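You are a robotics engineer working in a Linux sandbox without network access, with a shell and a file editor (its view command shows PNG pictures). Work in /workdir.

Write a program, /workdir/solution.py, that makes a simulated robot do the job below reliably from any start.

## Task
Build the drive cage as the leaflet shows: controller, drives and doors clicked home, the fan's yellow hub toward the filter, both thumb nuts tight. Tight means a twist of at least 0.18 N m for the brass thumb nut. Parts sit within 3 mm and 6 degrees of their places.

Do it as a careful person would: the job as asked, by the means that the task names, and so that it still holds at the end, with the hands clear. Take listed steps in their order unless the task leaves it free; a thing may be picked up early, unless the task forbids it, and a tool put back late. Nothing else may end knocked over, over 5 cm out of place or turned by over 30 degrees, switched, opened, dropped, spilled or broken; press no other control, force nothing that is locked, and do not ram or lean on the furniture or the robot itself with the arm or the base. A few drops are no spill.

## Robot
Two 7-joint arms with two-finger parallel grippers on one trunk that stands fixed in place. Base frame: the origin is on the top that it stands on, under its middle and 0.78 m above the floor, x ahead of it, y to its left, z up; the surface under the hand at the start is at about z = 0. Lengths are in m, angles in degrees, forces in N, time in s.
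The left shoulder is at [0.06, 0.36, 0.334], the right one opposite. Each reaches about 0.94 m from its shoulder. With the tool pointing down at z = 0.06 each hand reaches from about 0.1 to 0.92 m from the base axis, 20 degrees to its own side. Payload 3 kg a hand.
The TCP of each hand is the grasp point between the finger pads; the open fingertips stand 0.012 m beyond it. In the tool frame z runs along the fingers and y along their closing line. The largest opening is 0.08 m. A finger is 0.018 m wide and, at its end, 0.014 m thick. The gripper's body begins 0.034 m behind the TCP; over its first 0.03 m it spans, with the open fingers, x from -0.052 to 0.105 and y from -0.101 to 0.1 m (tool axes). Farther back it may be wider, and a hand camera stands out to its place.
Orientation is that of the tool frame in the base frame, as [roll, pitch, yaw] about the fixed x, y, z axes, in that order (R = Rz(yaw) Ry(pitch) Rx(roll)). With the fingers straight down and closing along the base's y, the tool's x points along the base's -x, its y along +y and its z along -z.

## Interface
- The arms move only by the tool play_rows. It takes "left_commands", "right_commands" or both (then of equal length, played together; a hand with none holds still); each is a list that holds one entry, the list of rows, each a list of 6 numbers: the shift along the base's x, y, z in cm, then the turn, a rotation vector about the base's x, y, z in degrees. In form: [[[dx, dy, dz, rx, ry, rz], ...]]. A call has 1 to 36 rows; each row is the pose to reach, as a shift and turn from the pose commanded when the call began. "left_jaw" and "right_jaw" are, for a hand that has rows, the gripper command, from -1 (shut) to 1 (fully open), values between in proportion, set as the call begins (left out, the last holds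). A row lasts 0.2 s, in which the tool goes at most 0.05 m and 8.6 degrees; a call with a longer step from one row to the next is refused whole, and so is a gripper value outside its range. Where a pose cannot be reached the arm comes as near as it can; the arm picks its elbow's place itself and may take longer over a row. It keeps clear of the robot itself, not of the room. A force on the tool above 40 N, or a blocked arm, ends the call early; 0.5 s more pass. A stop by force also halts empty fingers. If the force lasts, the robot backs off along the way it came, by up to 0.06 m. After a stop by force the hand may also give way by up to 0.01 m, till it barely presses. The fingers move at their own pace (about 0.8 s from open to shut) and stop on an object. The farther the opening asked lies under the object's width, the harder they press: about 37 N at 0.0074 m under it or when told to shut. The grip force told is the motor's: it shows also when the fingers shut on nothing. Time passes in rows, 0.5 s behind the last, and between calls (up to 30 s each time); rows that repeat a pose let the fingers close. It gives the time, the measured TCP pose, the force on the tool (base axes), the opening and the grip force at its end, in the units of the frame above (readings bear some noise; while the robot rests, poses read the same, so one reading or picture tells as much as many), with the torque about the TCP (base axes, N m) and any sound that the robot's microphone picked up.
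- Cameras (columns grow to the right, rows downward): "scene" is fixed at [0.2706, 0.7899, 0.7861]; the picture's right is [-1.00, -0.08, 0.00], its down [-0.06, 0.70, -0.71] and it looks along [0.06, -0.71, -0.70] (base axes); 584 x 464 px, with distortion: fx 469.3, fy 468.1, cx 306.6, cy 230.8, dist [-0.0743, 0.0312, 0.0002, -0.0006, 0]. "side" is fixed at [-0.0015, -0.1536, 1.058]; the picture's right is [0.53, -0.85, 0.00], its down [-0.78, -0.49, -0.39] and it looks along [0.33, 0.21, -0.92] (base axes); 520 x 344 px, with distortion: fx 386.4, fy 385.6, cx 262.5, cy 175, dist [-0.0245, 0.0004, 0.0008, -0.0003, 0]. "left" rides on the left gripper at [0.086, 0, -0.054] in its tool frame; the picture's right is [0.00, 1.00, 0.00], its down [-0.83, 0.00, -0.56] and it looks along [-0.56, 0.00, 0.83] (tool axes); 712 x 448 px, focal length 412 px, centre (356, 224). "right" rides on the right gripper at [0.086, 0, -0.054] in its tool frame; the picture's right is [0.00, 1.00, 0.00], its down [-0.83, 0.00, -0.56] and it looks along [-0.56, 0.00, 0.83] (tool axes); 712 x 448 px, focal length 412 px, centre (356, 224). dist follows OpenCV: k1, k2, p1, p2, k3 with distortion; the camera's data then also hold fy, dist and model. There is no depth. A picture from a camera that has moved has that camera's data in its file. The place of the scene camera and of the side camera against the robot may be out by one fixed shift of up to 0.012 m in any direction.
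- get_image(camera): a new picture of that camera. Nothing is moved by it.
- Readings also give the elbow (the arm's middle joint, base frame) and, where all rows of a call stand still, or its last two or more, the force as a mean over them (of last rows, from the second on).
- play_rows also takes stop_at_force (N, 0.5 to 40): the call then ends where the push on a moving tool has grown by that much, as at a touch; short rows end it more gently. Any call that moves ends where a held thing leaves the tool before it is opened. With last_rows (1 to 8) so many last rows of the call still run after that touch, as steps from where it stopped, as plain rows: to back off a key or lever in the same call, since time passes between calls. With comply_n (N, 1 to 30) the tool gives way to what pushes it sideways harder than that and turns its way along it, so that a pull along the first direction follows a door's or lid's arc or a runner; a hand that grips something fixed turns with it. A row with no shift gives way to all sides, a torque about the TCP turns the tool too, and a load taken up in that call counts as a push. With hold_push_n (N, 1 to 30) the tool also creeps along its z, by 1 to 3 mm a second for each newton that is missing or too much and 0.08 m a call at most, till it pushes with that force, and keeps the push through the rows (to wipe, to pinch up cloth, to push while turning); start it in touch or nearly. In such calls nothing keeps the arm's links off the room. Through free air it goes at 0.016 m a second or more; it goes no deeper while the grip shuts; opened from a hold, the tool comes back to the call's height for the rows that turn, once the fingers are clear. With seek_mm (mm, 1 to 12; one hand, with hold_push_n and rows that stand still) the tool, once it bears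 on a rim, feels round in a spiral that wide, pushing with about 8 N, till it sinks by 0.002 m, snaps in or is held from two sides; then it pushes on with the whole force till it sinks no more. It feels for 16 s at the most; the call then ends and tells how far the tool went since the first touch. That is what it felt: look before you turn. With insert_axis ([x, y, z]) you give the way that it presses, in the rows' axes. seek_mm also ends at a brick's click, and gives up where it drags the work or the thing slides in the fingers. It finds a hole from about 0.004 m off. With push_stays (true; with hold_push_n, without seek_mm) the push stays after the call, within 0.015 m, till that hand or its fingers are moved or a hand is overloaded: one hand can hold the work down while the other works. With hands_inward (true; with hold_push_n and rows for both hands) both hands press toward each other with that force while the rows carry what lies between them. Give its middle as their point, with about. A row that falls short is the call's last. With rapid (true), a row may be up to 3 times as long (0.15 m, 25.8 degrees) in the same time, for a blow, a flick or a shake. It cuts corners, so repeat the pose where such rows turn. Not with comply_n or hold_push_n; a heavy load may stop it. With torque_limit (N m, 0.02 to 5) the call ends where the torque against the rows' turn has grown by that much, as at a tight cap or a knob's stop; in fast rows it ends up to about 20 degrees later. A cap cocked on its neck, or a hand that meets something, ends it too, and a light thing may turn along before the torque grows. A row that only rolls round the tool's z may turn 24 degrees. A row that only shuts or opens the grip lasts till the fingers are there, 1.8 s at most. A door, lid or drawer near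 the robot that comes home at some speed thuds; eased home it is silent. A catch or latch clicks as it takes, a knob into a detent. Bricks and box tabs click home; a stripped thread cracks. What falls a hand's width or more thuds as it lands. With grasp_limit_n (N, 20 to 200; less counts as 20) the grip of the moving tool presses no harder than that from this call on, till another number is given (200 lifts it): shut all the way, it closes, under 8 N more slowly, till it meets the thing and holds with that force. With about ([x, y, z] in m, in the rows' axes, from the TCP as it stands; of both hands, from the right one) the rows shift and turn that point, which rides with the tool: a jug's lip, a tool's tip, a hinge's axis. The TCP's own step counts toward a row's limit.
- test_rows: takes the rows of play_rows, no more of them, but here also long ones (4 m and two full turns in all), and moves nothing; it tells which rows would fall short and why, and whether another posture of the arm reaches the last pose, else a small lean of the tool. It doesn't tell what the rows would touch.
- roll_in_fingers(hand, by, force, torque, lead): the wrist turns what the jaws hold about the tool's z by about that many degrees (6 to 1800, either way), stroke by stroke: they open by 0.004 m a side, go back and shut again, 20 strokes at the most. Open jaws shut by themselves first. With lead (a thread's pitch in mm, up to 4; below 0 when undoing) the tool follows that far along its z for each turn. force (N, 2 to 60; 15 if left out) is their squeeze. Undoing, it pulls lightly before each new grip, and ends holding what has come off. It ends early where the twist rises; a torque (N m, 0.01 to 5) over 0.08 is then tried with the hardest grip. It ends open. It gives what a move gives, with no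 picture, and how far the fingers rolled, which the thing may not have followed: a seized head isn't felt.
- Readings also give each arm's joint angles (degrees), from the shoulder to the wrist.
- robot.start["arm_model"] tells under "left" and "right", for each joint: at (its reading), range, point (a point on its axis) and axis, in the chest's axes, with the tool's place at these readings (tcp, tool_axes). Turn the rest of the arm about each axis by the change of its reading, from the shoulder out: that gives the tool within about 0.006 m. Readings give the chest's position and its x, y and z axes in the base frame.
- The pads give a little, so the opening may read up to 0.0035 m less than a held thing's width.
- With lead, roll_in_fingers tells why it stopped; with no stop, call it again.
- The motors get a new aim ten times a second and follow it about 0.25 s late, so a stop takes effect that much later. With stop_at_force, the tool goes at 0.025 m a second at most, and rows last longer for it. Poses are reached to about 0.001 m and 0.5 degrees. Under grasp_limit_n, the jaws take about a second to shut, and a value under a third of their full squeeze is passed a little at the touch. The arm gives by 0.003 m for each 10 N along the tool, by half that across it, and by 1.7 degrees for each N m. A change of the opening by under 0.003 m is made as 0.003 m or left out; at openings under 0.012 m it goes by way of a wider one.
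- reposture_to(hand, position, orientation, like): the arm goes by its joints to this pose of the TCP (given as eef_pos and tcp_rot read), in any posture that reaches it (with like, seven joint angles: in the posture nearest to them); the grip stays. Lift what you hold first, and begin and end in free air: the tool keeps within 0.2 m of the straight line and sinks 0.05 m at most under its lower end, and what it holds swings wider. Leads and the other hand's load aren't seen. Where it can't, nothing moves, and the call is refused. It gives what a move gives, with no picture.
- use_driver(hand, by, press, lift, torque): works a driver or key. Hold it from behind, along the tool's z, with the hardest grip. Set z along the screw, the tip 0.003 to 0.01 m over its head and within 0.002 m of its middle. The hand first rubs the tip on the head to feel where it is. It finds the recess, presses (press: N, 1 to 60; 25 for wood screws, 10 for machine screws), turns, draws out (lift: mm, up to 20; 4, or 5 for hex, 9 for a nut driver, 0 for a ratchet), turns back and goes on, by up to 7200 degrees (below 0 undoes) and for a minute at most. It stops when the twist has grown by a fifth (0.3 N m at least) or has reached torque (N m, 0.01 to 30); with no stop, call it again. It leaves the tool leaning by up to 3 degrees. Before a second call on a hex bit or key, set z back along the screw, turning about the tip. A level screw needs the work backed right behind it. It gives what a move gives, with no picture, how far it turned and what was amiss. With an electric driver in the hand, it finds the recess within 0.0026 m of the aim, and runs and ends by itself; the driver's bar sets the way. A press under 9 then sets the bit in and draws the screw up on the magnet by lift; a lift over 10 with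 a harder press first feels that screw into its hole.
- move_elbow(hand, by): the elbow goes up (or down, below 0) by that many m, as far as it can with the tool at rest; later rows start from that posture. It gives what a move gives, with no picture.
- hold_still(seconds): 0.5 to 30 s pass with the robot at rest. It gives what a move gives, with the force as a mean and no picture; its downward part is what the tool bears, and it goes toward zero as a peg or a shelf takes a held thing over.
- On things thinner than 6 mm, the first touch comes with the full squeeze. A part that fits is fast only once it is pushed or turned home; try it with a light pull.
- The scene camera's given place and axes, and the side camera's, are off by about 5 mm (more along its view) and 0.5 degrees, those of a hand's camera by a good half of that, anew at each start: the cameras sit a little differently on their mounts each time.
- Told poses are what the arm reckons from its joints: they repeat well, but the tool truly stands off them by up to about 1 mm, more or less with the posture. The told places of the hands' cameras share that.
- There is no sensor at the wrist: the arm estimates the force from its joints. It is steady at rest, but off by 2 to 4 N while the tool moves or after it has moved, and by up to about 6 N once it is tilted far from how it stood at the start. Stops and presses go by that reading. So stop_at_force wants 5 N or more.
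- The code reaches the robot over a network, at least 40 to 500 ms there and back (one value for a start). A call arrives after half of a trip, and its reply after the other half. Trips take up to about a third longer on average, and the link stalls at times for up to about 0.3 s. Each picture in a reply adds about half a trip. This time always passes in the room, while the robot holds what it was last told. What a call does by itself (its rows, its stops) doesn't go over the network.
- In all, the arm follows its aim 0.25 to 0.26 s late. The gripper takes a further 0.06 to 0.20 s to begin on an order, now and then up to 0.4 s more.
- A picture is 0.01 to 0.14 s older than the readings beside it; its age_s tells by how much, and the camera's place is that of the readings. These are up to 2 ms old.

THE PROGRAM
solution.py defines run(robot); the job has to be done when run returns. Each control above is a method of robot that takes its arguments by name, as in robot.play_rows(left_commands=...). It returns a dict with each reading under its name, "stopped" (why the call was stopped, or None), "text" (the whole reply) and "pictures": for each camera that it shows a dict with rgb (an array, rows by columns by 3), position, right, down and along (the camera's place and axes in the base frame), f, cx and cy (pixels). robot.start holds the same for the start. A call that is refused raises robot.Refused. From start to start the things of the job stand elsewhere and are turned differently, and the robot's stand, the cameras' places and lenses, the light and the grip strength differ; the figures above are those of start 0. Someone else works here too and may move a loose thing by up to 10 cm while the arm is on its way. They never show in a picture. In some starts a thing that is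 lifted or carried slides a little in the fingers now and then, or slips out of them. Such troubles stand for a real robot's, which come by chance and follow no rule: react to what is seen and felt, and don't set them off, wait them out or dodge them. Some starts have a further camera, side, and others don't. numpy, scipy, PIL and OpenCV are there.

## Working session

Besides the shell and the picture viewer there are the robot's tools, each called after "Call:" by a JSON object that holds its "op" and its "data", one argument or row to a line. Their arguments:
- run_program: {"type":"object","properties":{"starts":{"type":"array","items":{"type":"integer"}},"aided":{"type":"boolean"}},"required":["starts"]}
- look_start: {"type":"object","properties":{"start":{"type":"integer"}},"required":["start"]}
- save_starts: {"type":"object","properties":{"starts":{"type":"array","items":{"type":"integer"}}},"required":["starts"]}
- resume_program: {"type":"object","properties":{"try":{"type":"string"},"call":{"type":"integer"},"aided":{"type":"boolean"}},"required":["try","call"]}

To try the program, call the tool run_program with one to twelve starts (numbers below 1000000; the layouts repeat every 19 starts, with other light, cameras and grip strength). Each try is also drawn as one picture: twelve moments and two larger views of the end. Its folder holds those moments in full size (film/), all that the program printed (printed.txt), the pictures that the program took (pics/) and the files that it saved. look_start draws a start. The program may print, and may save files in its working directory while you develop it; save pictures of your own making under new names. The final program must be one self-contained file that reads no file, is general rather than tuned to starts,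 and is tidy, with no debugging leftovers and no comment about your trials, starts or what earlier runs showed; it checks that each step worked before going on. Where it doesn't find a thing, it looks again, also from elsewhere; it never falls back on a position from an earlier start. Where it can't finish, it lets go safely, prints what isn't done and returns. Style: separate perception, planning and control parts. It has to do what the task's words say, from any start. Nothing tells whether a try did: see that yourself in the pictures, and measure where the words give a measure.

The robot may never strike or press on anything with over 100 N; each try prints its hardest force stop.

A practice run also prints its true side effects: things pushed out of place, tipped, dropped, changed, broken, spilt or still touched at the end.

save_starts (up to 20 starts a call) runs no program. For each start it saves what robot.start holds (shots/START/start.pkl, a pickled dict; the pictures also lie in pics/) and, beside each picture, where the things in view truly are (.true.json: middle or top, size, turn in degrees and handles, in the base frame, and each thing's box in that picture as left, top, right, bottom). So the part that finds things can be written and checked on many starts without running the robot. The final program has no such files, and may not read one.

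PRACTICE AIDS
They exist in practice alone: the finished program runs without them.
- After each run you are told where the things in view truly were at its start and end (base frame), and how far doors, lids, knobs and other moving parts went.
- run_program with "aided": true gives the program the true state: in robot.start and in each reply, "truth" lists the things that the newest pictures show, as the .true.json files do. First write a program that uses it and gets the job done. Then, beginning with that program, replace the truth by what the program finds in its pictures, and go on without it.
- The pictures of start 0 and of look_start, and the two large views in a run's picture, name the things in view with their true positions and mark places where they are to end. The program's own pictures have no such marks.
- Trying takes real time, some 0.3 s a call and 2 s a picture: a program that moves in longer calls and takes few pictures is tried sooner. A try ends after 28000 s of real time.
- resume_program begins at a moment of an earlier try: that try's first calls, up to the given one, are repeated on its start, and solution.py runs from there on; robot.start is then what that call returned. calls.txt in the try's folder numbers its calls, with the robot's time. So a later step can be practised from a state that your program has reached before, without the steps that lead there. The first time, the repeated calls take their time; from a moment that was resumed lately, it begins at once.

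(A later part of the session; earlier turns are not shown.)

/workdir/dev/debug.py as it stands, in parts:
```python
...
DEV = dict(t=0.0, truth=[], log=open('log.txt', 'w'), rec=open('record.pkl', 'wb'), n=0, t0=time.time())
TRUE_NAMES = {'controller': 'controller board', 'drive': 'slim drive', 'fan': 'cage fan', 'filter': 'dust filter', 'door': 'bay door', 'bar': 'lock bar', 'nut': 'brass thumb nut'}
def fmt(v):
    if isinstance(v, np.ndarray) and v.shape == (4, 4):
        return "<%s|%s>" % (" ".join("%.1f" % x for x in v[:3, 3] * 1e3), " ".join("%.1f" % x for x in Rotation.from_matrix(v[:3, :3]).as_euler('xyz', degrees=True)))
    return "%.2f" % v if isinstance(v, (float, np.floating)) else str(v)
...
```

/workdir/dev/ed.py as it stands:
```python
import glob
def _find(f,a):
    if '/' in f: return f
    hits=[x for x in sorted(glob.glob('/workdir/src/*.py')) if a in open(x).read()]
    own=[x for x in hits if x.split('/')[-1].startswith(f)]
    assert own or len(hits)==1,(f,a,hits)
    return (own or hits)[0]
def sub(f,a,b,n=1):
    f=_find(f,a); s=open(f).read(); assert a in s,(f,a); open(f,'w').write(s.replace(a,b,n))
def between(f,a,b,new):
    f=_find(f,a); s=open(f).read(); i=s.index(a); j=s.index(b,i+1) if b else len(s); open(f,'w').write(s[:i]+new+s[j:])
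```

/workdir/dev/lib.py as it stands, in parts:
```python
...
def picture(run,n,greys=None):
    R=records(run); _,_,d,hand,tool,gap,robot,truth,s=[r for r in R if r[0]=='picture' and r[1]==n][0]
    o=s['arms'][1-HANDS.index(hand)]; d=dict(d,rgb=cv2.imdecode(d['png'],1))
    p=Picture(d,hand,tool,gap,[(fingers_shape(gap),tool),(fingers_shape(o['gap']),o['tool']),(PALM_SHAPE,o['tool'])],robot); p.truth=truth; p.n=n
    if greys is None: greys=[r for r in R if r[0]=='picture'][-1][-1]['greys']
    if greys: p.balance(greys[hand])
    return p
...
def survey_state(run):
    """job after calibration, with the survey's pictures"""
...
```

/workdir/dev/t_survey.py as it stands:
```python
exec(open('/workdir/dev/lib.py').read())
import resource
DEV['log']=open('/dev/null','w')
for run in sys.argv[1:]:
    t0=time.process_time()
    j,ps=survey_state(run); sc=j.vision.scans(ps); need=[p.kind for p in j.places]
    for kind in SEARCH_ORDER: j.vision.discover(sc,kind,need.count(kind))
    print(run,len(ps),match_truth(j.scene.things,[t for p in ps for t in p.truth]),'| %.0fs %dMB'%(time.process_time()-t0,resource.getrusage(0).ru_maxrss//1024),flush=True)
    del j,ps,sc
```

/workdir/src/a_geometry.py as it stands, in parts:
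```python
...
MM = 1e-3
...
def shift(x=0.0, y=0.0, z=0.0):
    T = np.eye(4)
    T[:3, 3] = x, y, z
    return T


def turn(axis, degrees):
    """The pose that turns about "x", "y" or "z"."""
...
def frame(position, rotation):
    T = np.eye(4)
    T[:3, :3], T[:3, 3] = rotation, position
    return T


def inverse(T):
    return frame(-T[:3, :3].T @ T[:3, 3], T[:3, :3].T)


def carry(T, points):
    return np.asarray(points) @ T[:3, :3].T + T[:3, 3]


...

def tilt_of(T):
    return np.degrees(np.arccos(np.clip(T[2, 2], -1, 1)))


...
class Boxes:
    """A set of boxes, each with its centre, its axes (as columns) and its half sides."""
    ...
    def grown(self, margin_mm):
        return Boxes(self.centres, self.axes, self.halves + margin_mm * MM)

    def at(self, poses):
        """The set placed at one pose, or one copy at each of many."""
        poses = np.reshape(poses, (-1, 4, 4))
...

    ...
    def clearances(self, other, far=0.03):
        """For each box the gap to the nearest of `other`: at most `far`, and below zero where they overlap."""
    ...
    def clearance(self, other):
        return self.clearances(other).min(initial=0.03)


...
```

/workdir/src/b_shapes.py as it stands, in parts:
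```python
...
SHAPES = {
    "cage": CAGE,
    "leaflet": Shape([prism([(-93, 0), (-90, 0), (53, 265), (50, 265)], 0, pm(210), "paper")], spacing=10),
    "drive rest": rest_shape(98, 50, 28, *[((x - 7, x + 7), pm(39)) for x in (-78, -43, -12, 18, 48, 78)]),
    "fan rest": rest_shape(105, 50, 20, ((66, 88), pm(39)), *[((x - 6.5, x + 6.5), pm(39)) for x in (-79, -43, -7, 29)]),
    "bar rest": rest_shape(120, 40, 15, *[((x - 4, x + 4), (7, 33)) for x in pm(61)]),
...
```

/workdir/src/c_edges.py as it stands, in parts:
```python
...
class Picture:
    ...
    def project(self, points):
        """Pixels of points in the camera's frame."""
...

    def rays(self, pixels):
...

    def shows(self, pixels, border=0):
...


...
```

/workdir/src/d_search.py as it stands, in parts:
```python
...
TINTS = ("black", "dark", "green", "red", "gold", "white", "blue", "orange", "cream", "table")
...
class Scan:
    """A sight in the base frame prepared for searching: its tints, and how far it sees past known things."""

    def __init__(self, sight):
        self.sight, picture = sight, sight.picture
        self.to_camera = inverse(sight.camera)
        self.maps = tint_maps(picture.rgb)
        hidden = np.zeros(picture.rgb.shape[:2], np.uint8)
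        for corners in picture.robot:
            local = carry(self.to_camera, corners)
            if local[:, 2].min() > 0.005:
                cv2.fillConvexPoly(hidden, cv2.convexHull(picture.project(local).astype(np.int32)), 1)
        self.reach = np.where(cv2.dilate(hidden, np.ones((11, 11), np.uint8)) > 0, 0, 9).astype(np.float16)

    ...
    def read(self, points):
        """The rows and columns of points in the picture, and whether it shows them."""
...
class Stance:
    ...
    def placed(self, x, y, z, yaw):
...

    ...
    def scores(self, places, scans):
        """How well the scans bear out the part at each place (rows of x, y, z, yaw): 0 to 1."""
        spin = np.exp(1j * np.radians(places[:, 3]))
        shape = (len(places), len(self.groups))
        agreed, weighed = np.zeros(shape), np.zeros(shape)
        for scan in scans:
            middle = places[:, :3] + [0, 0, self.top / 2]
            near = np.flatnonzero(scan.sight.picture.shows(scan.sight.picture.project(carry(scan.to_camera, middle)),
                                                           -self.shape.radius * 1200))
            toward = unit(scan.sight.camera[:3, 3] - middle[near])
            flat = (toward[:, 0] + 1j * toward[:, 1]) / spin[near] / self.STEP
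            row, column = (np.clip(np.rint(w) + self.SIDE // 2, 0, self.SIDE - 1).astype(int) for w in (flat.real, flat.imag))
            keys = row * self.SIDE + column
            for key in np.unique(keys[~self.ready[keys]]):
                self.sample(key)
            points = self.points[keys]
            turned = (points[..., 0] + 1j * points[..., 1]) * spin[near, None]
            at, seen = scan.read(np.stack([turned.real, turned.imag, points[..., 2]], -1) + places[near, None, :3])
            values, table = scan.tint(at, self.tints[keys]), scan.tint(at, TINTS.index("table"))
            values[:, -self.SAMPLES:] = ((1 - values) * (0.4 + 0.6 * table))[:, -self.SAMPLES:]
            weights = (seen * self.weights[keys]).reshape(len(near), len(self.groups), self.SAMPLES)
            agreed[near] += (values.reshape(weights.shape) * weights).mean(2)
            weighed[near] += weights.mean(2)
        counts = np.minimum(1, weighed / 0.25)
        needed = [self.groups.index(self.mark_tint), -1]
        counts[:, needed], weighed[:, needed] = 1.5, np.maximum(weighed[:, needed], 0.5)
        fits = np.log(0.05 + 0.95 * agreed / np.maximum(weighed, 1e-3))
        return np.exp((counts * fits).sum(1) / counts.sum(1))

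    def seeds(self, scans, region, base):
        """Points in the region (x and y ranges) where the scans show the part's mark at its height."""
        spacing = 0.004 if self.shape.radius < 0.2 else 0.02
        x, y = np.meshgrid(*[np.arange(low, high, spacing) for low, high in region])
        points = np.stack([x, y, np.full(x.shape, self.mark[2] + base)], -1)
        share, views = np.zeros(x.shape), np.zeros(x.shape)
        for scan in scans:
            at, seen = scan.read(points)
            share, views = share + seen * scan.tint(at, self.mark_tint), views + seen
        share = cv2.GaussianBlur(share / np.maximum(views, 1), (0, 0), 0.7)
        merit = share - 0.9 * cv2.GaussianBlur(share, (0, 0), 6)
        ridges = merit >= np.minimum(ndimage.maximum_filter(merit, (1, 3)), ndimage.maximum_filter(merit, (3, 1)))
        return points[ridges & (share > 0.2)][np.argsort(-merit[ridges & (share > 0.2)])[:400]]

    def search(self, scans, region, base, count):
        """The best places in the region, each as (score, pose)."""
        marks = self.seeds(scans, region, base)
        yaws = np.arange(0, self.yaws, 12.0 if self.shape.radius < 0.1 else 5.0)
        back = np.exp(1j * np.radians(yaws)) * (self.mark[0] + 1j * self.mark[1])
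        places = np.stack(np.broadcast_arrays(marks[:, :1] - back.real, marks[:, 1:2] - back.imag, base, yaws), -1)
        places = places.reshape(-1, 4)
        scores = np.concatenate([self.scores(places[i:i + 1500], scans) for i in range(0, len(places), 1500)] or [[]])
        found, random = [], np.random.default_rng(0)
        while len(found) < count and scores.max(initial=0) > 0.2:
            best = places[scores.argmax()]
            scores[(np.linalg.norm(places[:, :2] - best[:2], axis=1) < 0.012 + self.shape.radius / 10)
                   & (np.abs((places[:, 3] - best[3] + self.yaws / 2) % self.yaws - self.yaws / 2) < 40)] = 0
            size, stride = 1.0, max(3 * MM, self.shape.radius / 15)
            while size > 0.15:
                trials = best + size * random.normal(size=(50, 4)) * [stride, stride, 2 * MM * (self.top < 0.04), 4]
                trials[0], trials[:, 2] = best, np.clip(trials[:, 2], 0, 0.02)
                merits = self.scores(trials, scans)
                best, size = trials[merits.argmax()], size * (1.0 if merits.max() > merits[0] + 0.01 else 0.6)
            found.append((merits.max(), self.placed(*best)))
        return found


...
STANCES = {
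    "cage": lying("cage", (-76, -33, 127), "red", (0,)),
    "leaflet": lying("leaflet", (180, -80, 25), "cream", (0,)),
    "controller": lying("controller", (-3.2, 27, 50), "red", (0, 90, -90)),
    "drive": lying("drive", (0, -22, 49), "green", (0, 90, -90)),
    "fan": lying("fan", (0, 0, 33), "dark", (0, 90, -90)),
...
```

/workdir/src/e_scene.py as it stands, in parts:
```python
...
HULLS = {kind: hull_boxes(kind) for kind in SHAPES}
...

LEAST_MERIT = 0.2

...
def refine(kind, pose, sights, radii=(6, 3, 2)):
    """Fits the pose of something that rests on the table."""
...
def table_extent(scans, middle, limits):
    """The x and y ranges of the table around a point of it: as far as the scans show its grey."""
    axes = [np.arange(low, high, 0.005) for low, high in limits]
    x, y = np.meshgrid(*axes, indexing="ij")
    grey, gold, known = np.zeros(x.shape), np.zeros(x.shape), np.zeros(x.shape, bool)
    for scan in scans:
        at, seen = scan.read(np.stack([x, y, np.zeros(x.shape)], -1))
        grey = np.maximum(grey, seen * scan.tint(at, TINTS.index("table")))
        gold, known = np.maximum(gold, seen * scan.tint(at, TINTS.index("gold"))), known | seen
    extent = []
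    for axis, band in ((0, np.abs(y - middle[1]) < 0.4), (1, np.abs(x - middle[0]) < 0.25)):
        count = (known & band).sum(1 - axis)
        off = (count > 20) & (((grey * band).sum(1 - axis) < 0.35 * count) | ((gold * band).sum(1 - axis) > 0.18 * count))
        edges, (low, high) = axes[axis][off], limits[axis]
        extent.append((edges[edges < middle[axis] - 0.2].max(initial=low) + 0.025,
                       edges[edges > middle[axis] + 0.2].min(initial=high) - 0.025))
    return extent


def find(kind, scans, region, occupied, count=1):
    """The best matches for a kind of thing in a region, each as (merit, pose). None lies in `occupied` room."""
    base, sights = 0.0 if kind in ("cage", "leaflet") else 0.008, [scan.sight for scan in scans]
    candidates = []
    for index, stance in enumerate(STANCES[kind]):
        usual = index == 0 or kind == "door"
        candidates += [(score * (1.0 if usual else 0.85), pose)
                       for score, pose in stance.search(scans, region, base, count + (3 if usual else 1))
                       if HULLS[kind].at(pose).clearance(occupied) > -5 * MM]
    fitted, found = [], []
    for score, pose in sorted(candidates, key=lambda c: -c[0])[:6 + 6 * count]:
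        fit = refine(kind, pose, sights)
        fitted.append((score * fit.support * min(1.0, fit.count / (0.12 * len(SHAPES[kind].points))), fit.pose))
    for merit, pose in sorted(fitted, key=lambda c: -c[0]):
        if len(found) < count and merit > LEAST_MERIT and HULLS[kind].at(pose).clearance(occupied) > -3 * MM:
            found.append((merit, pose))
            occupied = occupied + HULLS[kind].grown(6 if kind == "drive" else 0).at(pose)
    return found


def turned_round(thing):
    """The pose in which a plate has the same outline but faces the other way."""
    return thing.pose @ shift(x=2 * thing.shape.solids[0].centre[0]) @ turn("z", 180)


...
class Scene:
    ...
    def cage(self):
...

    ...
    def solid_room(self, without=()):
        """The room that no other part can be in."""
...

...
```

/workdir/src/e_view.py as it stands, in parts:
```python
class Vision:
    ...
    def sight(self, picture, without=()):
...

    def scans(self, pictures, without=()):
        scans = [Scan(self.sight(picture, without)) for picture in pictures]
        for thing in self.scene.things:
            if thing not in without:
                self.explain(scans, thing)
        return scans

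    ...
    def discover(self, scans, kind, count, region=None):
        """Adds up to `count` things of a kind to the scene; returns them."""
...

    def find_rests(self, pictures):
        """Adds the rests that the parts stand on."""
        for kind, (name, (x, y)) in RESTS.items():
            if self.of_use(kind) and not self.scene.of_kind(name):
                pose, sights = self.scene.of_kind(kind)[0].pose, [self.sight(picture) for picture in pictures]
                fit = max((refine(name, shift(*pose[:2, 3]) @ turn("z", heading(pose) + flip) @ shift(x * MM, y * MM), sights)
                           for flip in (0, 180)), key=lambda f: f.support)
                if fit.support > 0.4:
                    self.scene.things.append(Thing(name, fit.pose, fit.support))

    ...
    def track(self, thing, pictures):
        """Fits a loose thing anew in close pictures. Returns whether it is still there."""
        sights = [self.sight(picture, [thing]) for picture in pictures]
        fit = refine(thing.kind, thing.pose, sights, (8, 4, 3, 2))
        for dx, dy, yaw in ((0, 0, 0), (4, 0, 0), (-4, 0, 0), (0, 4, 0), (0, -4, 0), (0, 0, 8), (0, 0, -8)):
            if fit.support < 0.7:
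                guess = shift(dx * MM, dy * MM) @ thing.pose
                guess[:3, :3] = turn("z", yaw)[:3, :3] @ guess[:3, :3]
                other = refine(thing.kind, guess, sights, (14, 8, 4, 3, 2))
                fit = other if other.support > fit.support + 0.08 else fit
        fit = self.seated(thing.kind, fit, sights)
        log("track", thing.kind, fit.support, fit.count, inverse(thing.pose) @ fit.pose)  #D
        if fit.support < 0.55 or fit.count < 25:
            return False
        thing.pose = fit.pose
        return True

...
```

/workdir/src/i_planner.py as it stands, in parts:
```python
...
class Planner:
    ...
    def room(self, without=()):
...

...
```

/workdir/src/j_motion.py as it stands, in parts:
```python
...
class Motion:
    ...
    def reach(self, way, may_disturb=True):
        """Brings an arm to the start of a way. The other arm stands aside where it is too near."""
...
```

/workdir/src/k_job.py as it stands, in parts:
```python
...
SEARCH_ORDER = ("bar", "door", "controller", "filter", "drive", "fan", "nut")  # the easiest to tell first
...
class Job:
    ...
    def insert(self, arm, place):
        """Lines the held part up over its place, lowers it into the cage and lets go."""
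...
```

View /workdir/v/a.png

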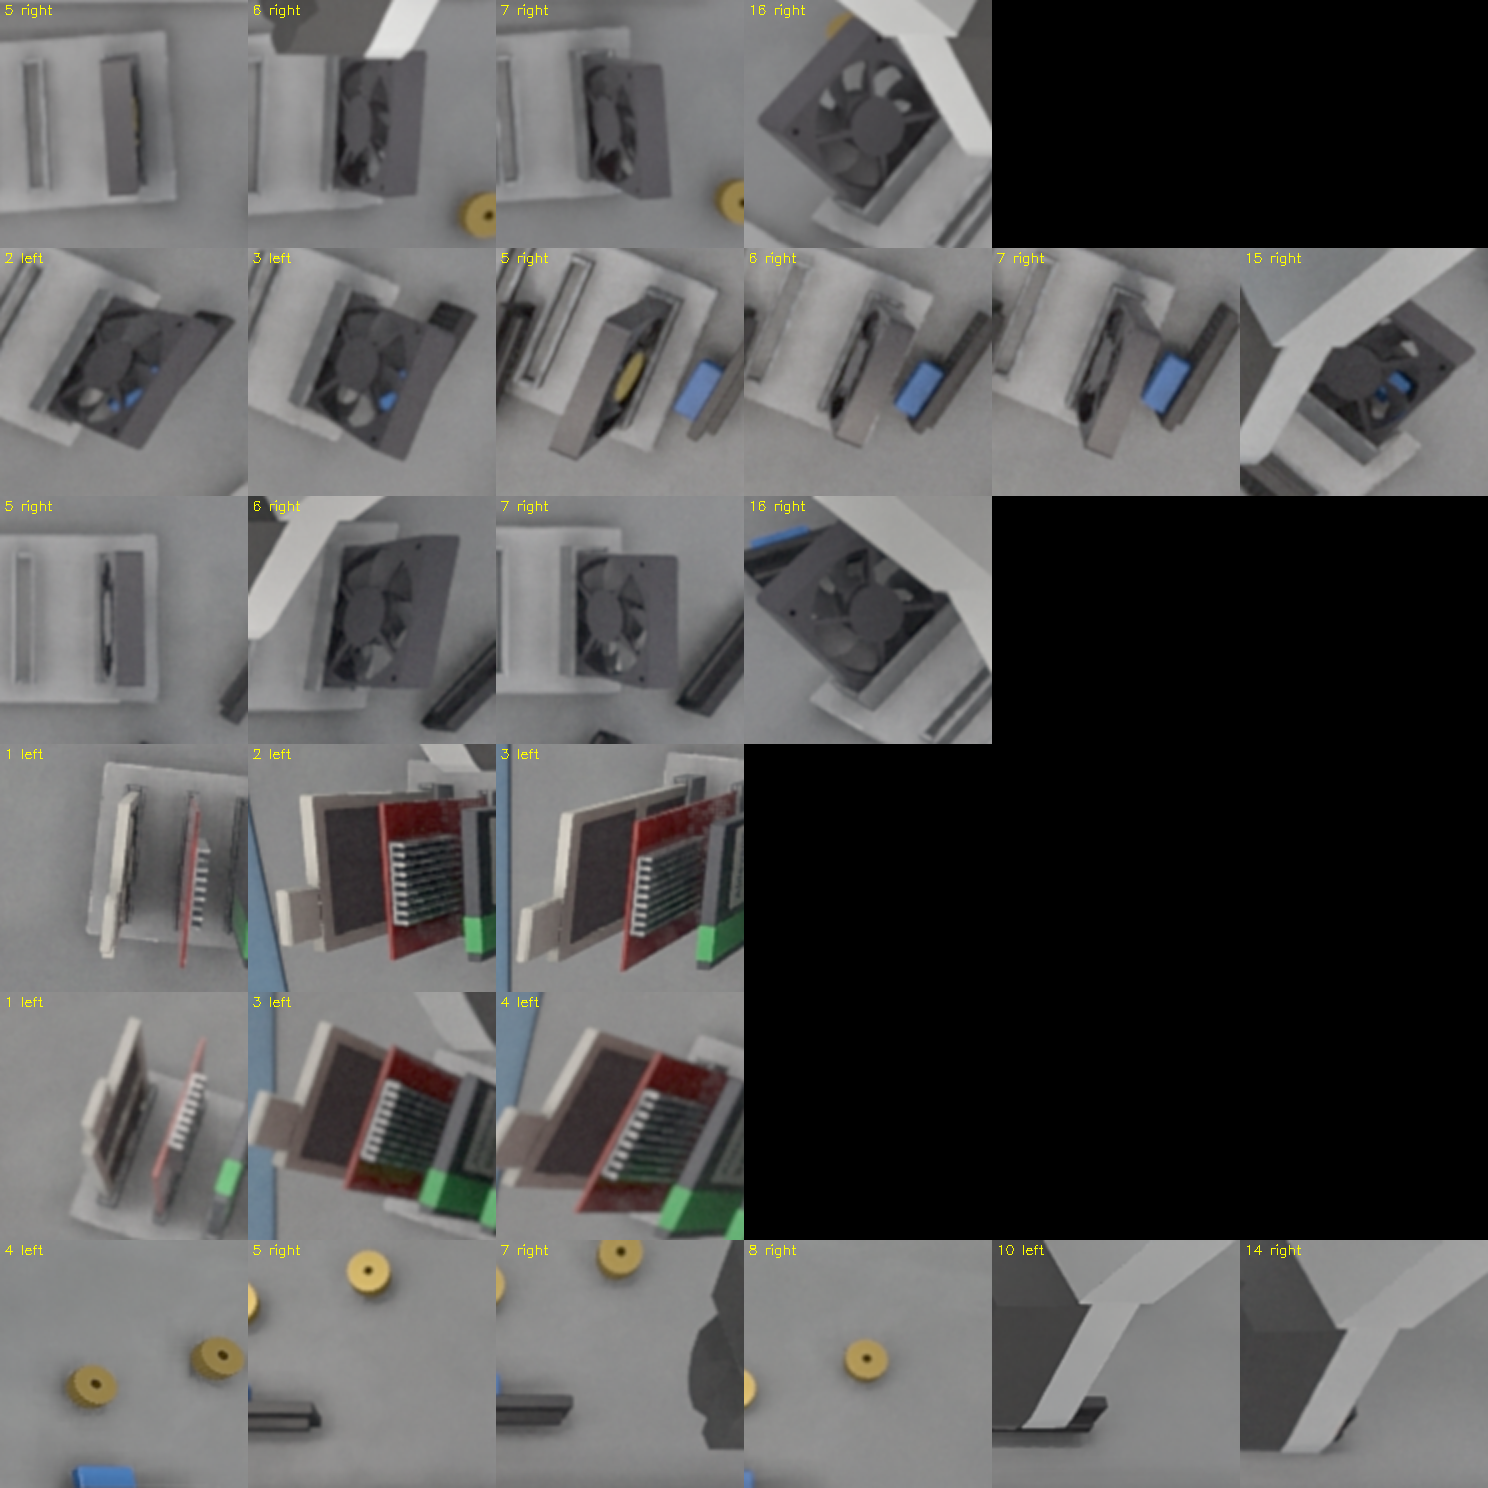

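```bash
cd /workdir && cat > /tmp/a.py <<'E'
exec(open('/workdir/dev/lib.py').read())
DEV['log']=open('/dev/null','w')
for run,kind in (('024_start3','fan'),('024_start5','fan'),('024_start6','fan'),('024_start7','fan'),('024_start2','filter'),('024_start8','filter'),('024_start7','filter'),('024_start6','controller'),('024_start10','nut')):
    j,ps=survey_state(run); T=[t for p in ps for t in p.truth if t['name']==TRUE_NAMES[kind]]; t=max(T,key=lambda t:t['centre'][0]-t['centre'][1]); c=np.array(t['centre'])
    sc=j.vision.scans(ps); st=STANCES[kind][0]; base=0.008*(kind!='nut')
    seeds=st.seeds(sc,j.scene.extent,0.008)
    out=[]
    for flip in (0,180):
        pose=st.placed(c[0],c[1],base,t['yaw']+flip); m=carry(pose@inverse(st.pose),st.mark); d=np.linalg.norm(seeds[:,:2]-m[:2],axis=1)
        f=refine(kind,pose,[s.sight for s in sc])
        out.append('score %.2f seed d %.0f rank %d/%d | sup %.2f n %d/%d clr %.0f'%(st.scores(np.array([[c[0],c[1],base,t['yaw']+flip]]),sc)[0],d.min()*1e3,d.argmin(),len(seeds),f.support,f.count,len(SHAPES[kind].points),HULLS[kind].at(pose).clearance(j.scene.solid_room())*1e3))
    print(run,kind,np.round(j.scene.extent,2).ravel(),*out,sep='\n   ')
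    print('   best',[(round(s,2),fmt(p)) for s,p in st.search(sc,j.scene.extent,0.008,4)][:4])
E
OMP_NUM_THREADS=1 python3 /tmp/a.py | sed 's/np.float64//g' | cut -c1-260
```

```text
024_start3
   fan
   [-0.02  0.77 -0.61  0.44]
   score 0.90 seed d 4 rank 164/400 | sup 0.83 n 765/520 clr 30
   score 0.45 seed d 4 rank 164/400 | sup 0.72 n 830/520 clr 30
   best [((0.97), '<335.5 -596.9 43.0|0.0 0.0 -93.3>'), ((0.97), '<351.2 -595.7 43.0|0.0 0.0 -92.7>'), ((0.91), '<469.9 -592.0 43.0|0.0 0.0 -88.7>'), ((0.92), '<371.3 -599.2 43.0|0.0 0.0 -88.7>')]
024_start5
   fan
   [-0.02  0.81 -0.46  0.59]
   score 0.76 seed d 15 rank 351/400 | sup 0.72 n 1047/520 clr 30
   score 0.38 seed d 15 rank 351/400 | sup 0.54 n 852/520 clr 30
   best [((0.95), '<331.3 509.9 43.0|0.0 0.0 95.7>'), ((0.94), '<330.7 511.5 43.0|0.0 0.0 98.4>'), ((0.79), '<311.8 511.7 43.0|0.0 0.0 154.0>'), ((0.93), '<328.2 511.1 43.0|0.0 0.0 98.5>')]
024_start6
   fan
   [-0.02  0.82 -0.66  0.39]
   score 0.85 seed d 4 rank 372/400 | sup 0.78 n 618/520 clr 30
   score 0.41 seed d 4 rank 372/400 | sup 0.63 n 648/520 clr 30
   best [((0.85), '<783.0 162.8 43.0|0.0 0.0 99.2>'), ((0.83), '<250.8 311.1 43.0|0.0 0.0 95.6>'), ((0.86), '<315.1 -427.9 43.0|0.0 0.0 -86.1>'), ((0.81), '<778.4 -306.1 43.0|0.0 0.0 -122.1>')]
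024_start7
   fan
   [-0.02  0.82 -0.56  0.49]
   score 0.79 seed d 4 rank 328/400 | sup 0.62 n 448/520 clr 30
   score 0.41 seed d 4 rank 328/400 | sup 0.53 n 528/520 clr 30
   best [((0.94), '<462.2 -555.8 43.0|0.0 0.0 -95.2>'), ((0.83), '<323.4 -326.3 43.0|0.0 0.0 -102.7>'), ((0.78), '<637.1 -546.4 43.0|0.0 0.0 34.4>'), ((0.77), '<363.4 -549.8 43.0|0.0 0.0 -105.9>')]
024_start2
   filter
   [-0.02  0.82 -0.57  0.49]
   score 0.62 seed d 1 rank 132/400 | sup 0.82 n 347/580 clr 30
   score 0.56 seed d 12 rank 318/400 | sup 0.37 n 180/580 clr 30
   best [((1.0), '<668.6 -255.7 72.0|0.0 0.0 -100.6>'), ((0.89), '<689.3 -58.0 72.0|0.0 0.0 -60.1>'), ((0.82), '<663.0 -234.3 72.0|0.0 0.0 -48.4>'), ((0.81), '<698.3 51.6 72.0|0.0 0.0 -130.2>')]
024_start8
   filter
   [-0.02  0.82 -0.56  0.49]
   score 0.73 seed d 4 rank 86/400 | sup 0.82 n 361/580 clr 30
   score 0.50 seed d 11 rank 124/400 | sup 0.35 n 357/580 clr 30
   best [((0.83), '<682.7 -103.6 72.0|0.0 0.0 -105.3>'), ((0.9), '<679.3 -20.6 72.0|0.0 0.0 -50.5>'), ((0.85), '<677.5 -88.6 72.0|0.0 0.0 -4.0>'), ((0.83), '<690.7 -99.1 72.0|0.0 0.0 -45.4>')]
024_start7
   filter
   [-0.02  0.82 -0.56  0.49]
   score 0.78 seed d 0 rank 135/400 | sup 0.84 n 352/580 clr 30
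   score 0.54 seed d 13 rank 282/400 | sup 0.29 n 263/580 clr 30
   best [((0.85), '<643.4 219.0 72.0|0.0 0.0 -95.6>'), ((0.79), '<450.9 -542.7 72.0|0.0 0.0 -94.9>'), ((0.82), '<417.4 -546.4 72.0|0.0 0.0 -102.5>'), ((0.76), '<639.5 -68.6 72.0|0.0 0.0 -1.6>')]
024_start6
   controller
   [-0.02  0.82 -0.66  0.39]
   score 0.64 seed d 2 rank 2/32 | sup 0.55 n 589/480 clr 30
   score 0.30 seed d 1 rank 31/32 | sup 0.42 n 447/480 clr 30
   best [((0.66), '<253.9 273.9 63.0|0.0 0.0 91.4>'), ((0.62), '<244.8 265.9 63.0|0.0 0.0 -89.0>'), ((0.55), '<278.8 273.4 63.0|0.0 0.0 88.1>'), ((0.48), '<262.9 285.2 63.0|0.0 0.0 -133.9>')]
024_start10
   nut
   [-0.02  0.59 -0.56  0.49]
   score 0.94 seed d 79 rank 6/9 | sup 0.86 n 255/224 clr 30
   score 0.97 seed d 81 rank 6/9 | sup 0.86 n 255/224 clr 30
   best [((0.98), '<599.9 -187.8 6.5|0.0 0.0 4.1>'), ((0.93), '<598.2 -186.6 10.7|0.0 0.0 -15.1>')]
```

```bash
cd /workdir && python3 - <<'E'
import sys; sys.path.insert(0,'dev')
from ed import *
sub('d_','''    """A sight in the base frame prepared for searching: its tints, and how far it sees past known things."""

    def __init__(self, sight):''','''    """A sight in the base frame prepared for searching: its tints, and how far it sees past known things.
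    What is dark beyond the table's extent is the floor."""

    def __init__(self, sight, extent):''')
sub('d_','''        hidden = np.zeros(picture.rgb.shape[:2], np.uint8)
''','''        rays = picture.rays(np.stack(np.meshgrid(*map(np.arange, picture.size)), -1)[::4, ::4]) @ sight.camera[:3, :3].T
        ground = sight.camera[:2, 3] + rays[..., :2] * sight.camera[2, 3] / np.maximum(-rays[..., 2:], 1e-3)
        on_table = np.all(np.abs(ground - np.mean(extent, 1)) < np.ptp(extent, axis=1) / 2 + 0.01, -1).astype(np.uint8)
        for tint in ("black", "dark"):
            self.maps[..., TINTS.index(tint)] *= cv2.resize(on_table, picture.size, interpolation=cv2.INTER_NEAREST)
        hidden = np.zeros(picture.rgb.shape[:2], np.uint8)
''')
sub('e_','Scan(self.sight(picture, without))','Scan(self.sight(picture, without), self.scene.extent)')
sub('d_','''    def seeds(self, scans, region, base):
        """Points in the region (x and y ranges) where the scans show the part's mark at its height."""''','''    def seeds(self, scans, region, base, occupied):
        """Free points in the region (x and y ranges) where the scans show the part's mark at its height."""''')
sub('d_','''        return points[ridges & (share > 0.2)][np.argsort(-merit[ridges & (share > 0.2)])[:400]]

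    def search(self, scans, region, base, count):''','''        points = points[ridges & (share > 0.2)][np.argsort(-merit[ridges & (share > 0.2)])[:3000]]
        probes = Boxes(points, np.tile(np.eye(3), (len(points), 1, 1)), np.zeros(points.shape))
        return points[probes.clearances(occupied, far=0.002) > -2 * MM][:500]

    def search(self, scans, region, base, occupied, count):''')
sub('d_','marks = self.seeds(scans, region, base)','marks = self.seeds(scans, region, base, occupied)')
sub('e_','''        off = (count > 20) & (((grey * band).sum(1 - axis) < 0.35 * count) | ((gold * band).sum(1 - axis) > 0.18 * count))
''','''        fence = (axis == 1) & ((gold * band).sum(1 - axis) > 0.18 * count)
        off = (count > 20) & (((grey * band).sum(1 - axis) < 0.35 * count) | fence)
''')
between('e_','def find(kind','def turned_round','''def sights_of(point, scans):
    """The sights of the few nearest scans that show a point."""
    showing = [scan.sight for scan in scans if scan.sight.picture.shows(
        scan.sight.picture.project(carry(scan.to_camera, point)), -20)]
    return sorted(showing, key=lambda sight: np.linalg.norm(sight.camera[:3, 3] - point))[:6] or [scans[0].sight]


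def find(kind, scans, region, occupied, count=1):
    """The best matches for a kind of thing in a region, each as (merit, pose). None lies in `occupied` room."""
    base, shape, candidates = 0.0 if kind in ("cage", "leaflet") else 0.008, SHAPES[kind], []
    for index, stance in enumerate(STANCES[kind]):
        usual, more = index == 0 or kind == "door", 8 if kind in ("fan", "filter") else 3
        candidates += [(score * (1.0 if usual else 0.85), pose)
                       for score, pose in stance.search(scans, region, base, occupied, count + (more if usual else 1))
                       if HULLS[kind].at(pose).clearance(occupied) > -5 * MM]
    fitted, found = [], []
    for score, pose in sorted(candidates, key=lambda c: -c[0])[:8 + 5 * count]:
        fit = refine(kind, pose, sights_of(carry(pose, shape.centre), scans))
        fitted.append((score * fit.support * fit.count / (fit.count + 0.12 * len(shape.points)), fit.pose))
    for merit, pose in sorted(fitted, key=lambda c: -c[0]):
        if len(found) < count and merit > LEAST_MERIT and HULLS[kind].at(pose).clearance(occupied) > -3 * MM:
            found.append((merit, pose))
            occupied = occupied + HULLS[kind].grown(6 if kind == "drive" else 0).at(pose)
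    return found


''')
sub('e_','LEAST_MERIT = 0.2','LEAST_MERIT = 0.16')
sub('e_view','''    def find_rests(''','''    def polish(self, thing, pictures):
        """Fits a thing again once its neighbours are known; its merit becomes how well the pictures bear it out."""
        fit = refine(thing.kind, thing.pose, [self.sight(picture, [thing]) for picture in pictures], (4, 2, 2))
        thing.pose, thing.merit = fit.pose, fit.support * min(1.0, fit.count / (0.4 * len(thing.shape.points)))

    def find_rests(''')
s=open('dev/t_survey.py').read()
s=s.replace("    print(run","    old=[t.merit for t in j.scene.things]\n    for t in j.scene.things:\n        if t.kind in SEARCH_ORDER: j.vision.polish(t,ps)\n    print(run").replace("j,ps=survey_state(run);","j,ps=survey_state(run); j.scene.extent=((-0.05, 0.85), (-0.72, 0.75)); j.scene.extent=table_extent(j.vision.scans(ps[:8]),j.scene.cage.pose[:2,3],j.scene.extent);")
open('dev/t_survey.py','w').write(s)
E
cat > /tmp/s.sh <<'E'
cd /workdir; export OMP_NUM_THREADS=1; python3 dev/t_survey.py 023 024_start2 024_start3 024_start4 024_start5 > /tmp/o1 & python3 dev/t_survey.py 024_start6 024_start7 024_start8 024_start9 024_start10 > /tmp/o2; wait; cat /tmp/o1 /tmp/o2
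E
bash /tmp/s.sh
```

```text
023 16 ba0.94 do0.87 do0.89 do0.89 do0.83 co0.79 fi0.22 dr0.56 dr0.60 dr0.79 fa0.69 nu0.85 nu0.74 MISS-drive(302,453,58|0) | 30s 277MB
024_start2 16 ba0.95 do0.90 do0.82 do0.82 do0.90 co0.75 dr0.67 dr0.67 dr0.57 dr0.77 fa0.70 nu0.68 nu0.86 MISS-filter(257,396,72|0) | 23s 277MB
024_start3 16 ba0.99 do0.98 do0.98 do0.87 do0.90 co0.78 fi0.92 dr0.75 dr0.78 dr0.62 dr0.73 FALSE-fan0.55(354,282,41|0) nu0.86 nu0.78 MISS-fan(281,-347,43|0) | 24s 277MB
024_start4 16 ba0.93 do0.85 do0.89 do0.87 do0.86 co0.73 fi0.96 dr0.77 dr0.66 dr0.83 dr0.67 fa0.68 nu0.81 nu0.74 | 25s 277MB
024_start5 16 ba0.97 do0.94 do0.87 do0.75 do0.70 co0.69 fi0.24 dr0.76 dr0.80 dr0.55 dr0.65 FALSE-fan0.20(329,491,45|1) nu0.73 nu0.71 MISS-fan(192,-186,43|0) | 27s 277MB
024_start6 16 ba0.96 do0.93 do0.95 do0.93 do0.97 FALSE-controller0.69(253,274,63|2) fi0.72 dr0.79 dr0.78 dr0.63 dr0.74 fa0.83 nu0.74 nu0.83 MISS-board(254,266,63|1) | 29s 271MB
024_start7 16 ba0.98 do0.95 do0.91 do0.80 do0.83 co0.72 fi0.91 dr0.89 dr0.73 dr0.75 dr0.72 FALSE-fan0.42(246,309,43|0) nu0.85 nu0.84 MISS-fan(325,-326,43|0) | 27s 274MB
024_start8 16 ba0.92 do0.93 do0.94 do0.92 do0.88 co0.68 fi0.92 dr0.72 dr0.79 dr0.74 dr0.80 fa0.62 nu0.62 nu0.73 | 24s 275MB
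024_start9 16 ba1.00 do0.94 do0.97 do0.87 do0.90 co0.73 fi0.56 dr0.48 dr0.69 dr0.64 dr0.68 fa0.73 nu0.88 nu0.83 | 29s 275MB
024_start10 16 ba0.86 do0.95 do0.86 do0.92 do0.90 co0.78 fi0.93 dr0.70 dr0.78 dr0.74 dr0.72 fa0.64 nu0.87 nu0.82 | 27s 275MB
```

```bash
cd /workdir && cat > /tmp/a.py <<'E'
exec(open('/workdir/dev/lib.py').read())
DEV['log']=open('/dev/null','w')
for run,kind in (('024_start3','fan'),('024_start7','fan'),('024_start2','filter'),('023','drive')):
    j,ps=survey_state(run); j.scene.extent=((-0.05, 0.85), (-0.72, 0.75)); j.scene.extent=table_extent(j.vision.scans(ps[:8]),j.scene.cage.pose[:2,3],j.scene.extent)
    T=[t for p in ps for t in p.truth if t['name']==TRUE_NAMES[kind]]; t=max(T,key=lambda t:t['centre'][0]-t['centre'][1]); c=np.array(t['centre'])
    sc=j.vision.scans(ps); need=[p.kind for p in j.places]
    for k in SEARCH_ORDER[2:SEARCH_ORDER.index(kind)]: j.vision.discover(sc,k,need.count(k))
    print(run,kind,c,t['yaw'],np.round(j.scene.extent,2).ravel(),[(t.kind,fmt(t.pose)) for t in j.scene.things if t.kind in('leaflet','filter')])
    st=STANCES[kind][0]; occ=j.scene.solid_room()
    seeds=st.seeds(sc,j.scene.extent,0.008,occ); m=carry(st.placed(c[0],c[1],.008,t['yaw'])@inverse(st.pose),st.mark); d=np.linalg.norm(seeds[:,:2]-m[:2],axis=1)
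    print('  seed',d.min(),d.argmin(),len(seeds), st.scores(np.array([[c[0],c[1],.008,t['yaw']]]),sc))
    for s,p in st.search(sc,j.scene.extent,0.008,occ,9):
        f=refine(kind,p,sights_of(p[:3,3],sc)); print('   %.2f'%s,fmt(p),'clr %.0f sup %.2f n %d'%(HULLS[kind].at(p).clearance(occ)*1e3,f.support,f.count))
E
OMP_NUM_THREADS=1 python3 /tmp/a.py | sed 's/np.float64//g' | cut -c1-260
```

```text
024_start3 fan [ 0.28 -0.35  0.04] -86.0 [-0.02  0.77 -0.61  0.44] [('leaflet', '<655.6 52.5 0.2|-0.0 0.1 -94.4>'), ('filter', '<351.0 294.9 70.5|0.1 -0.1 -54.7>')]
  seed 0.004472135954999261 141 500 [0.9]
   0.92 <718.2 -190.3 43.0|0.0 0.0 0.8> clr -10 sup 0.00 n 0
   0.96 <350.5 305.8 43.0|0.0 0.0 -48.1> clr -5 sup 0.34 n 115
   0.90 <355.5 281.8 43.0|0.0 0.0 119.5> clr 0 sup 0.59 n 304
   0.93 <354.1 281.8 43.0|0.0 0.0 72.0> clr -23 sup 0.28 n 152
   0.88 <281.1 -351.0 43.0|0.0 0.0 -96.8> clr 30 sup 0.53 n 330
   0.84 <406.8 233.4 43.0|0.0 0.0 -80.9> clr -9 sup 0.30 n 131
   0.86 <440.4 189.3 43.0|0.0 0.0 -19.2> clr -14 sup 0.25 n 76
   0.89 <366.0 293.2 43.0|0.0 0.0 86.5> clr -20 sup 0.30 n 97
   0.83 <366.8 286.8 43.0|0.0 0.0 -72.2> clr -5 sup 0.42 n 98
024_start7 fan [ 0.33 -0.33  0.04] -91.0 [-0.02  0.82 -0.56  0.49] [('leaflet', '<667.4 82.4 0.0|-0.0 0.0 -88.9>'), ('filter', '<213.0 382.2 70.7|-1.5 -0.1 -62.4>')]
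  seed 0.0036055512754636383 256 500 [0.79]
   0.95 <271.6 285.6 43.0|0.0 0.0 -68.2> clr -3 sup 0.43 n 83
   0.96 <269.4 286.1 43.0|0.0 0.0 113.0> clr -1 sup 0.43 n 66
   0.89 <287.6 258.2 43.0|0.0 0.0 -104.6> clr -14 sup 0.45 n 130
   0.92 <761.4 -120.0 43.0|0.0 0.0 -1.8> clr -18 sup 0.00 n 0
   0.86 <287.3 262.0 43.0|0.0 0.0 76.2> clr -16 sup 0.34 n 91
   0.87 <247.1 307.6 43.0|0.0 0.0 -64.6> clr 3 sup 0.50 n 90
   0.84 <244.3 341.1 43.0|0.0 0.0 -65.8> clr -0 sup 0.08 n 7
   0.83 <254.7 279.5 43.0|0.0 0.0 109.7> clr -3 sup 0.23 n 63
   0.88 <223.1 375.0 43.0|0.0 0.0 131.3> clr -6 sup 0.20 n 46
024_start2 filter [0.26 0.4  0.07] -96.0 [-0.02  0.82 -0.56  0.49] [('leaflet', '<708.6 -56.6 0.3|-0.0 -0.1 -95.9>')]
  seed 0.0016403343504659536 90 500 [0.61]
   0.98 <668.7 -255.2 72.0|0.0 0.0 -98.1> clr -14 sup 0.10 n 6
   0.84 <696.9 57.1 72.0|0.0 0.0 -119.5> clr -53 sup 0.37 n 31
   0.87 <687.3 -55.5 72.0|0.0 0.0 -54.5> clr -47 sup 0.37 n 40
   0.81 <696.7 -32.3 72.0|0.0 0.0 -76.3> clr -58 sup 0.12 n 13
   0.83 <666.3 -235.8 72.0|0.0 0.0 -50.7> clr -42 sup 0.07 n 4
   0.81 <661.8 -246.7 72.0|0.0 0.0 -136.0> clr -42 sup 0.15 n 11
   0.76 <698.4 46.2 72.0|0.0 0.0 -69.8> clr -51 sup 0.04 n 3
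   0.75 <674.8 -230.4 72.0|0.0 0.0 -96.5> clr -38 sup 0.45 n 25
   0.75 <682.9 -160.4 72.0|0.0 0.0 -71.2> clr -57 sup 0.11 n 12
023 drive [0.29 0.42 0.06] -106.0 [-0.02  0.77 -0.4   0.64] [('leaflet', '<649.1 275.9 0.4|-0.0 0.0 -91.4>'), ('filter', '<336.7 573.9 70.3|-0.1 -0.1 -106.4>')]
  seed 0.002075297115785508 9 154 [0.65]
   0.72 <286.0 444.0 58.0|0.0 0.0 -52.2> clr 30 sup 0.27 n 270
   0.74 <292.3 418.7 58.0|0.0 0.0 -111.3> clr 30 sup 0.53 n 776
   0.68 <301.7 448.7 58.0|0.0 0.0 -112.6> clr 30 sup 0.41 n 410
   0.67 <318.5 522.0 58.0|0.0 0.0 -74.8> clr -5 sup 0.29 n 201
   0.68 <290.6 434.1 58.0|0.0 0.0 -157.0> clr 30 sup 0.23 n 229
   0.66 <309.5 480.8 58.0|0.0 0.0 -105.0> clr 30 sup 0.46 n 518
   0.65 <269.7 448.7 58.0|0.0 0.0 14.4> clr 30 sup 0.23 n 173
   0.64 <292.7 473.4 58.0|0.0 0.0 -50.4> clr 30 sup 0.28 n 242
   0.65 <268.3 437.8 58.0|0.0 0.0 149.9> clr 30 sup 0.25 n 231
```

```bash
cd /workdir && python3 - <<'E'
import sys; sys.path.insert(0,'dev')
from ed import *
sub('d_','''            values[:, -self.SAMPLES:] = ((1 - values) * (0.4 + 0.6 * table))[:, -self.SAMPLES:]
''','''            values[:, -self.SAMPLES:] = ((1 - values) * (0.4 + 0.6 * table))[:, -self.SAMPLES:]
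            seen &= (scan.reach[at] > 8) | (self.tints[keys] != TINTS.index("dark"))  # that may be what lies behind
''')
sub('d_','''            at, seen = scan.read(points)
            share, views''','''            at, seen = scan.read(points)
            seen &= (scan.reach[at] > 8) | (TINTS[self.mark_tint] != "dark")
            share, views''')
sub('d_','''        while len(found) < count and scores.max(initial=0) > 0.2:
''','''        scores[HULLS[self.kind].at([self.placed(*p) for p in places[scores > 0.2]]).clearances ...
''') if 0 else None
sub('d_','''        found, random = [], np.random.default_rng(0)
''','''        likely = np.argsort(-scores)[:2000]
        if len(likely):
            gaps = HULLS[self.kind].at([self.placed(*place) for place in places[likely]]).clearances(occupied, far=0.0)
            places, scores = places[likely], scores[likely] * (gaps.reshape(len(likely), -1).min(1) > -6 * MM)
        found, random = [], np.random.default_rng(0)
''')
sub('e_','''        fit = refine(kind, pose, sights_of(carry(pose, shape.centre), scans))
''','''        sights = sights_of(carry(pose, shape.centre), scans)
        fit = refine(kind, pose, sights)
        if 0.3 < fit.support < 0.7 and shape.radius < 0.1:
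            fit = max([fit] + [refine(kind, swivelled(pose, yaw), sights) for yaw in (-8, 8)], key=lambda f: f.support)
''')
sub('a_','''def tilt_of(T):''','''def swivelled(T, degrees):
    """A pose turned about the vertical through its own origin."""
    return frame(T[:3, 3], turn("z", degrees)[:3, :3] @ T[:3, :3])


def tilt_of(T):''')
sub('e_view','''                guess = shift(dx * MM, dy * MM) @ thing.pose
                guess[:3, :3] = turn("z", yaw)[:3, :3] @ guess[:3, :3]
                other = refine(thing.kind, guess, sights, (14, 8, 4, 3, 2))
''','''                other = refine(thing.kind, shift(dx * MM, dy * MM) @ swivelled(thing.pose, yaw), sights, (14, 8, 4, 3, 2))
''')
E
bash /tmp/s.sh
```

```text
023 16 ba0.94 do0.87 do0.89 do0.89 do0.83 co0.77 fi0.22 dr0.55 dr0.79 dr0.76 dr0.83 fa0.78 nu0.85 nu0.74 | 35s 269MB
024_start2 16 ba0.95 do0.90 do0.82 do0.82 do0.90 co0.75 fi0.66 dr0.82 dr0.58 dr0.74 dr0.67 fa0.70 nu0.68 nu0.86 | 31s 275MB
024_start3 16 ba0.99 do0.98 do0.98 do0.87 do0.90 co0.75 fi0.92 dr0.76 dr0.78 dr0.61 dr0.71 fa0.59 nu0.94 nu0.86 | 31s 275MB
024_start4 16 ba0.93 do0.85 do0.89 do0.87 do0.86 co0.75 fi0.96 dr0.84 dr0.77 dr0.66 dr0.67 fa0.79 nu0.81 nu0.74 | 31s 279MB
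024_start5 16 ba0.97 do0.94 do0.87 do0.75 do0.70 co0.50 fi0.24 dr0.76 dr0.53 dr0.42 FALSE-fan0.25(335,444,57|2) nu0.73 nu0.69 MISS-fan(192,-186,43|0) MISS-drive(341,407,58|0) | 34s 279MB
024_start6 16 ba0.96 do0.93 do0.95 do0.93 do0.97 FALSE-controller0.71(253,274,66|3) fi0.72 dr0.77 dr0.79 dr0.82 dr0.70 fa0.83 nu0.74 nu0.83 MISS-board(254,266,63|1) | 36s 266MB
024_start7 16 ba0.98 do0.95 do0.91 do0.80 do0.98 co0.73 fi0.91 dr0.86 dr0.70 dr0.73 dr0.76 fa0.68 nu0.85 nu0.84 | 33s 280MB
024_start8 16 ba0.92 do0.93 do0.94 do0.92 do0.88 co0.68 fi0.92 dr0.76 dr0.78 dr0.66 dr0.66 fa0.62 nu0.60 nu0.73 | 29s 280MB
024_start9 16 ba1.00 do0.94 do0.97 do0.87 do0.90 co0.73 fi0.56 dr0.49 dr0.75 dr0.81 dr0.63 FALSE-fan0.15(346,306,40|0) nu0.88 nu0.83 MISS-fan(231,-291,43|0) | 34s 280MB
024_start10 16 ba0.86 do0.95 do0.86 do0.92 do0.90 co0.77 fi0.93 dr0.69 dr0.82 dr0.78 dr0.73 fa0.63 nu0.87 nu0.82 | 33s 280MB
```

```bash
cd /workdir && sed -i "s/^for run,kind in .*/for run,kind in (('024_start5','fan'),('024_start9','fan')):/; s/SEARCH_ORDER\[2:/SEARCH_ORDER[1:/" /tmp/a.py && OMP_NUM_THREADS=1 python3 /tmp/a.py | sed 's/np.float64//g' | cut -c1-200
```

```text
024_start5 fan [ 0.19 -0.19  0.04] -112.0 [-0.02  0.81 -0.46  0.59] [('leaflet', '<728.9 116.4 0.1|-0.0 -0.0 -88.5>'), ('filter', '<331.7 500.5 72.9|-0.5 -1.1 -84.2>')]
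  seed 0.006082762530297733 243 500 [0.73]
   0.93 <349.9 357.8 43.0|0.0 0.0 -92.1> clr 2 sup 0.46 n 71
   0.95 <351.3 357.7 43.0|0.0 0.0 79.2> clr -3 sup 0.35 n 60
   0.94 <331.3 448.3 43.0|0.0 0.0 -91.8> clr 0 sup 0.57 n 56
   0.86 <751.4 -134.2 43.0|0.0 0.0 5.6> clr 4 sup 0.10 n 21
   0.99 <337.0 450.8 43.0|0.0 0.0 88.8> clr 3 sup 0.55 n 45
   0.84 <350.8 385.3 43.0|0.0 0.0 -83.7> clr -4 sup 0.31 n 63
   0.81 <756.2 -233.9 43.0|0.0 0.0 -6.9> clr 30 sup 0.01 n 2
   0.80 <756.3 -247.6 43.0|0.0 0.0 -7.3> clr 30 sup 0.04 n 12
   0.79 <756.9 -153.2 43.0|0.0 0.0 -4.1> clr 23 sup 0.00 n 1
024_start9 fan [ 0.23 -0.29  0.04] -87.0 [-0.02  0.72 -0.51  0.54] [('leaflet', '<552.3 76.2 -0.1|-0.0 0.0 -93.2>'), ('filter', '<361.1 409.2 70.7|-0.7 -0.4 -98.4>')]
  seed 0.002999999999999614 137 500 [0.93]
   0.97 <346.6 301.9 43.0|0.0 0.0 76.2> clr -0 sup 0.43 n 52
   0.93 <353.8 393.5 43.0|0.0 0.0 -115.1> clr -4 sup 0.43 n 84
   0.95 <353.0 361.2 43.0|0.0 0.0 -113.1> clr -7 sup 0.46 n 82
   0.97 <337.6 298.5 43.0|0.0 0.0 -95.2> clr 2 sup 0.39 n 70
   0.92 <676.7 -155.0 43.0|0.0 0.0 1.6> clr 27 sup 0.00 n 0
   0.94 <356.5 356.9 43.0|0.0 0.0 66.4> clr -10 sup 0.31 n 53
   0.92 <353.2 397.3 43.0|0.0 0.0 87.1> clr -1 sup 0.29 n 74
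   0.86 <678.4 -198.4 43.0|0.0 0.0 -0.9> clr 30 sup 0.00 n 0
   0.95 <344.9 334.9 43.0|0.0 0.0 -100.4> clr -2 sup 0.35 n 47
```

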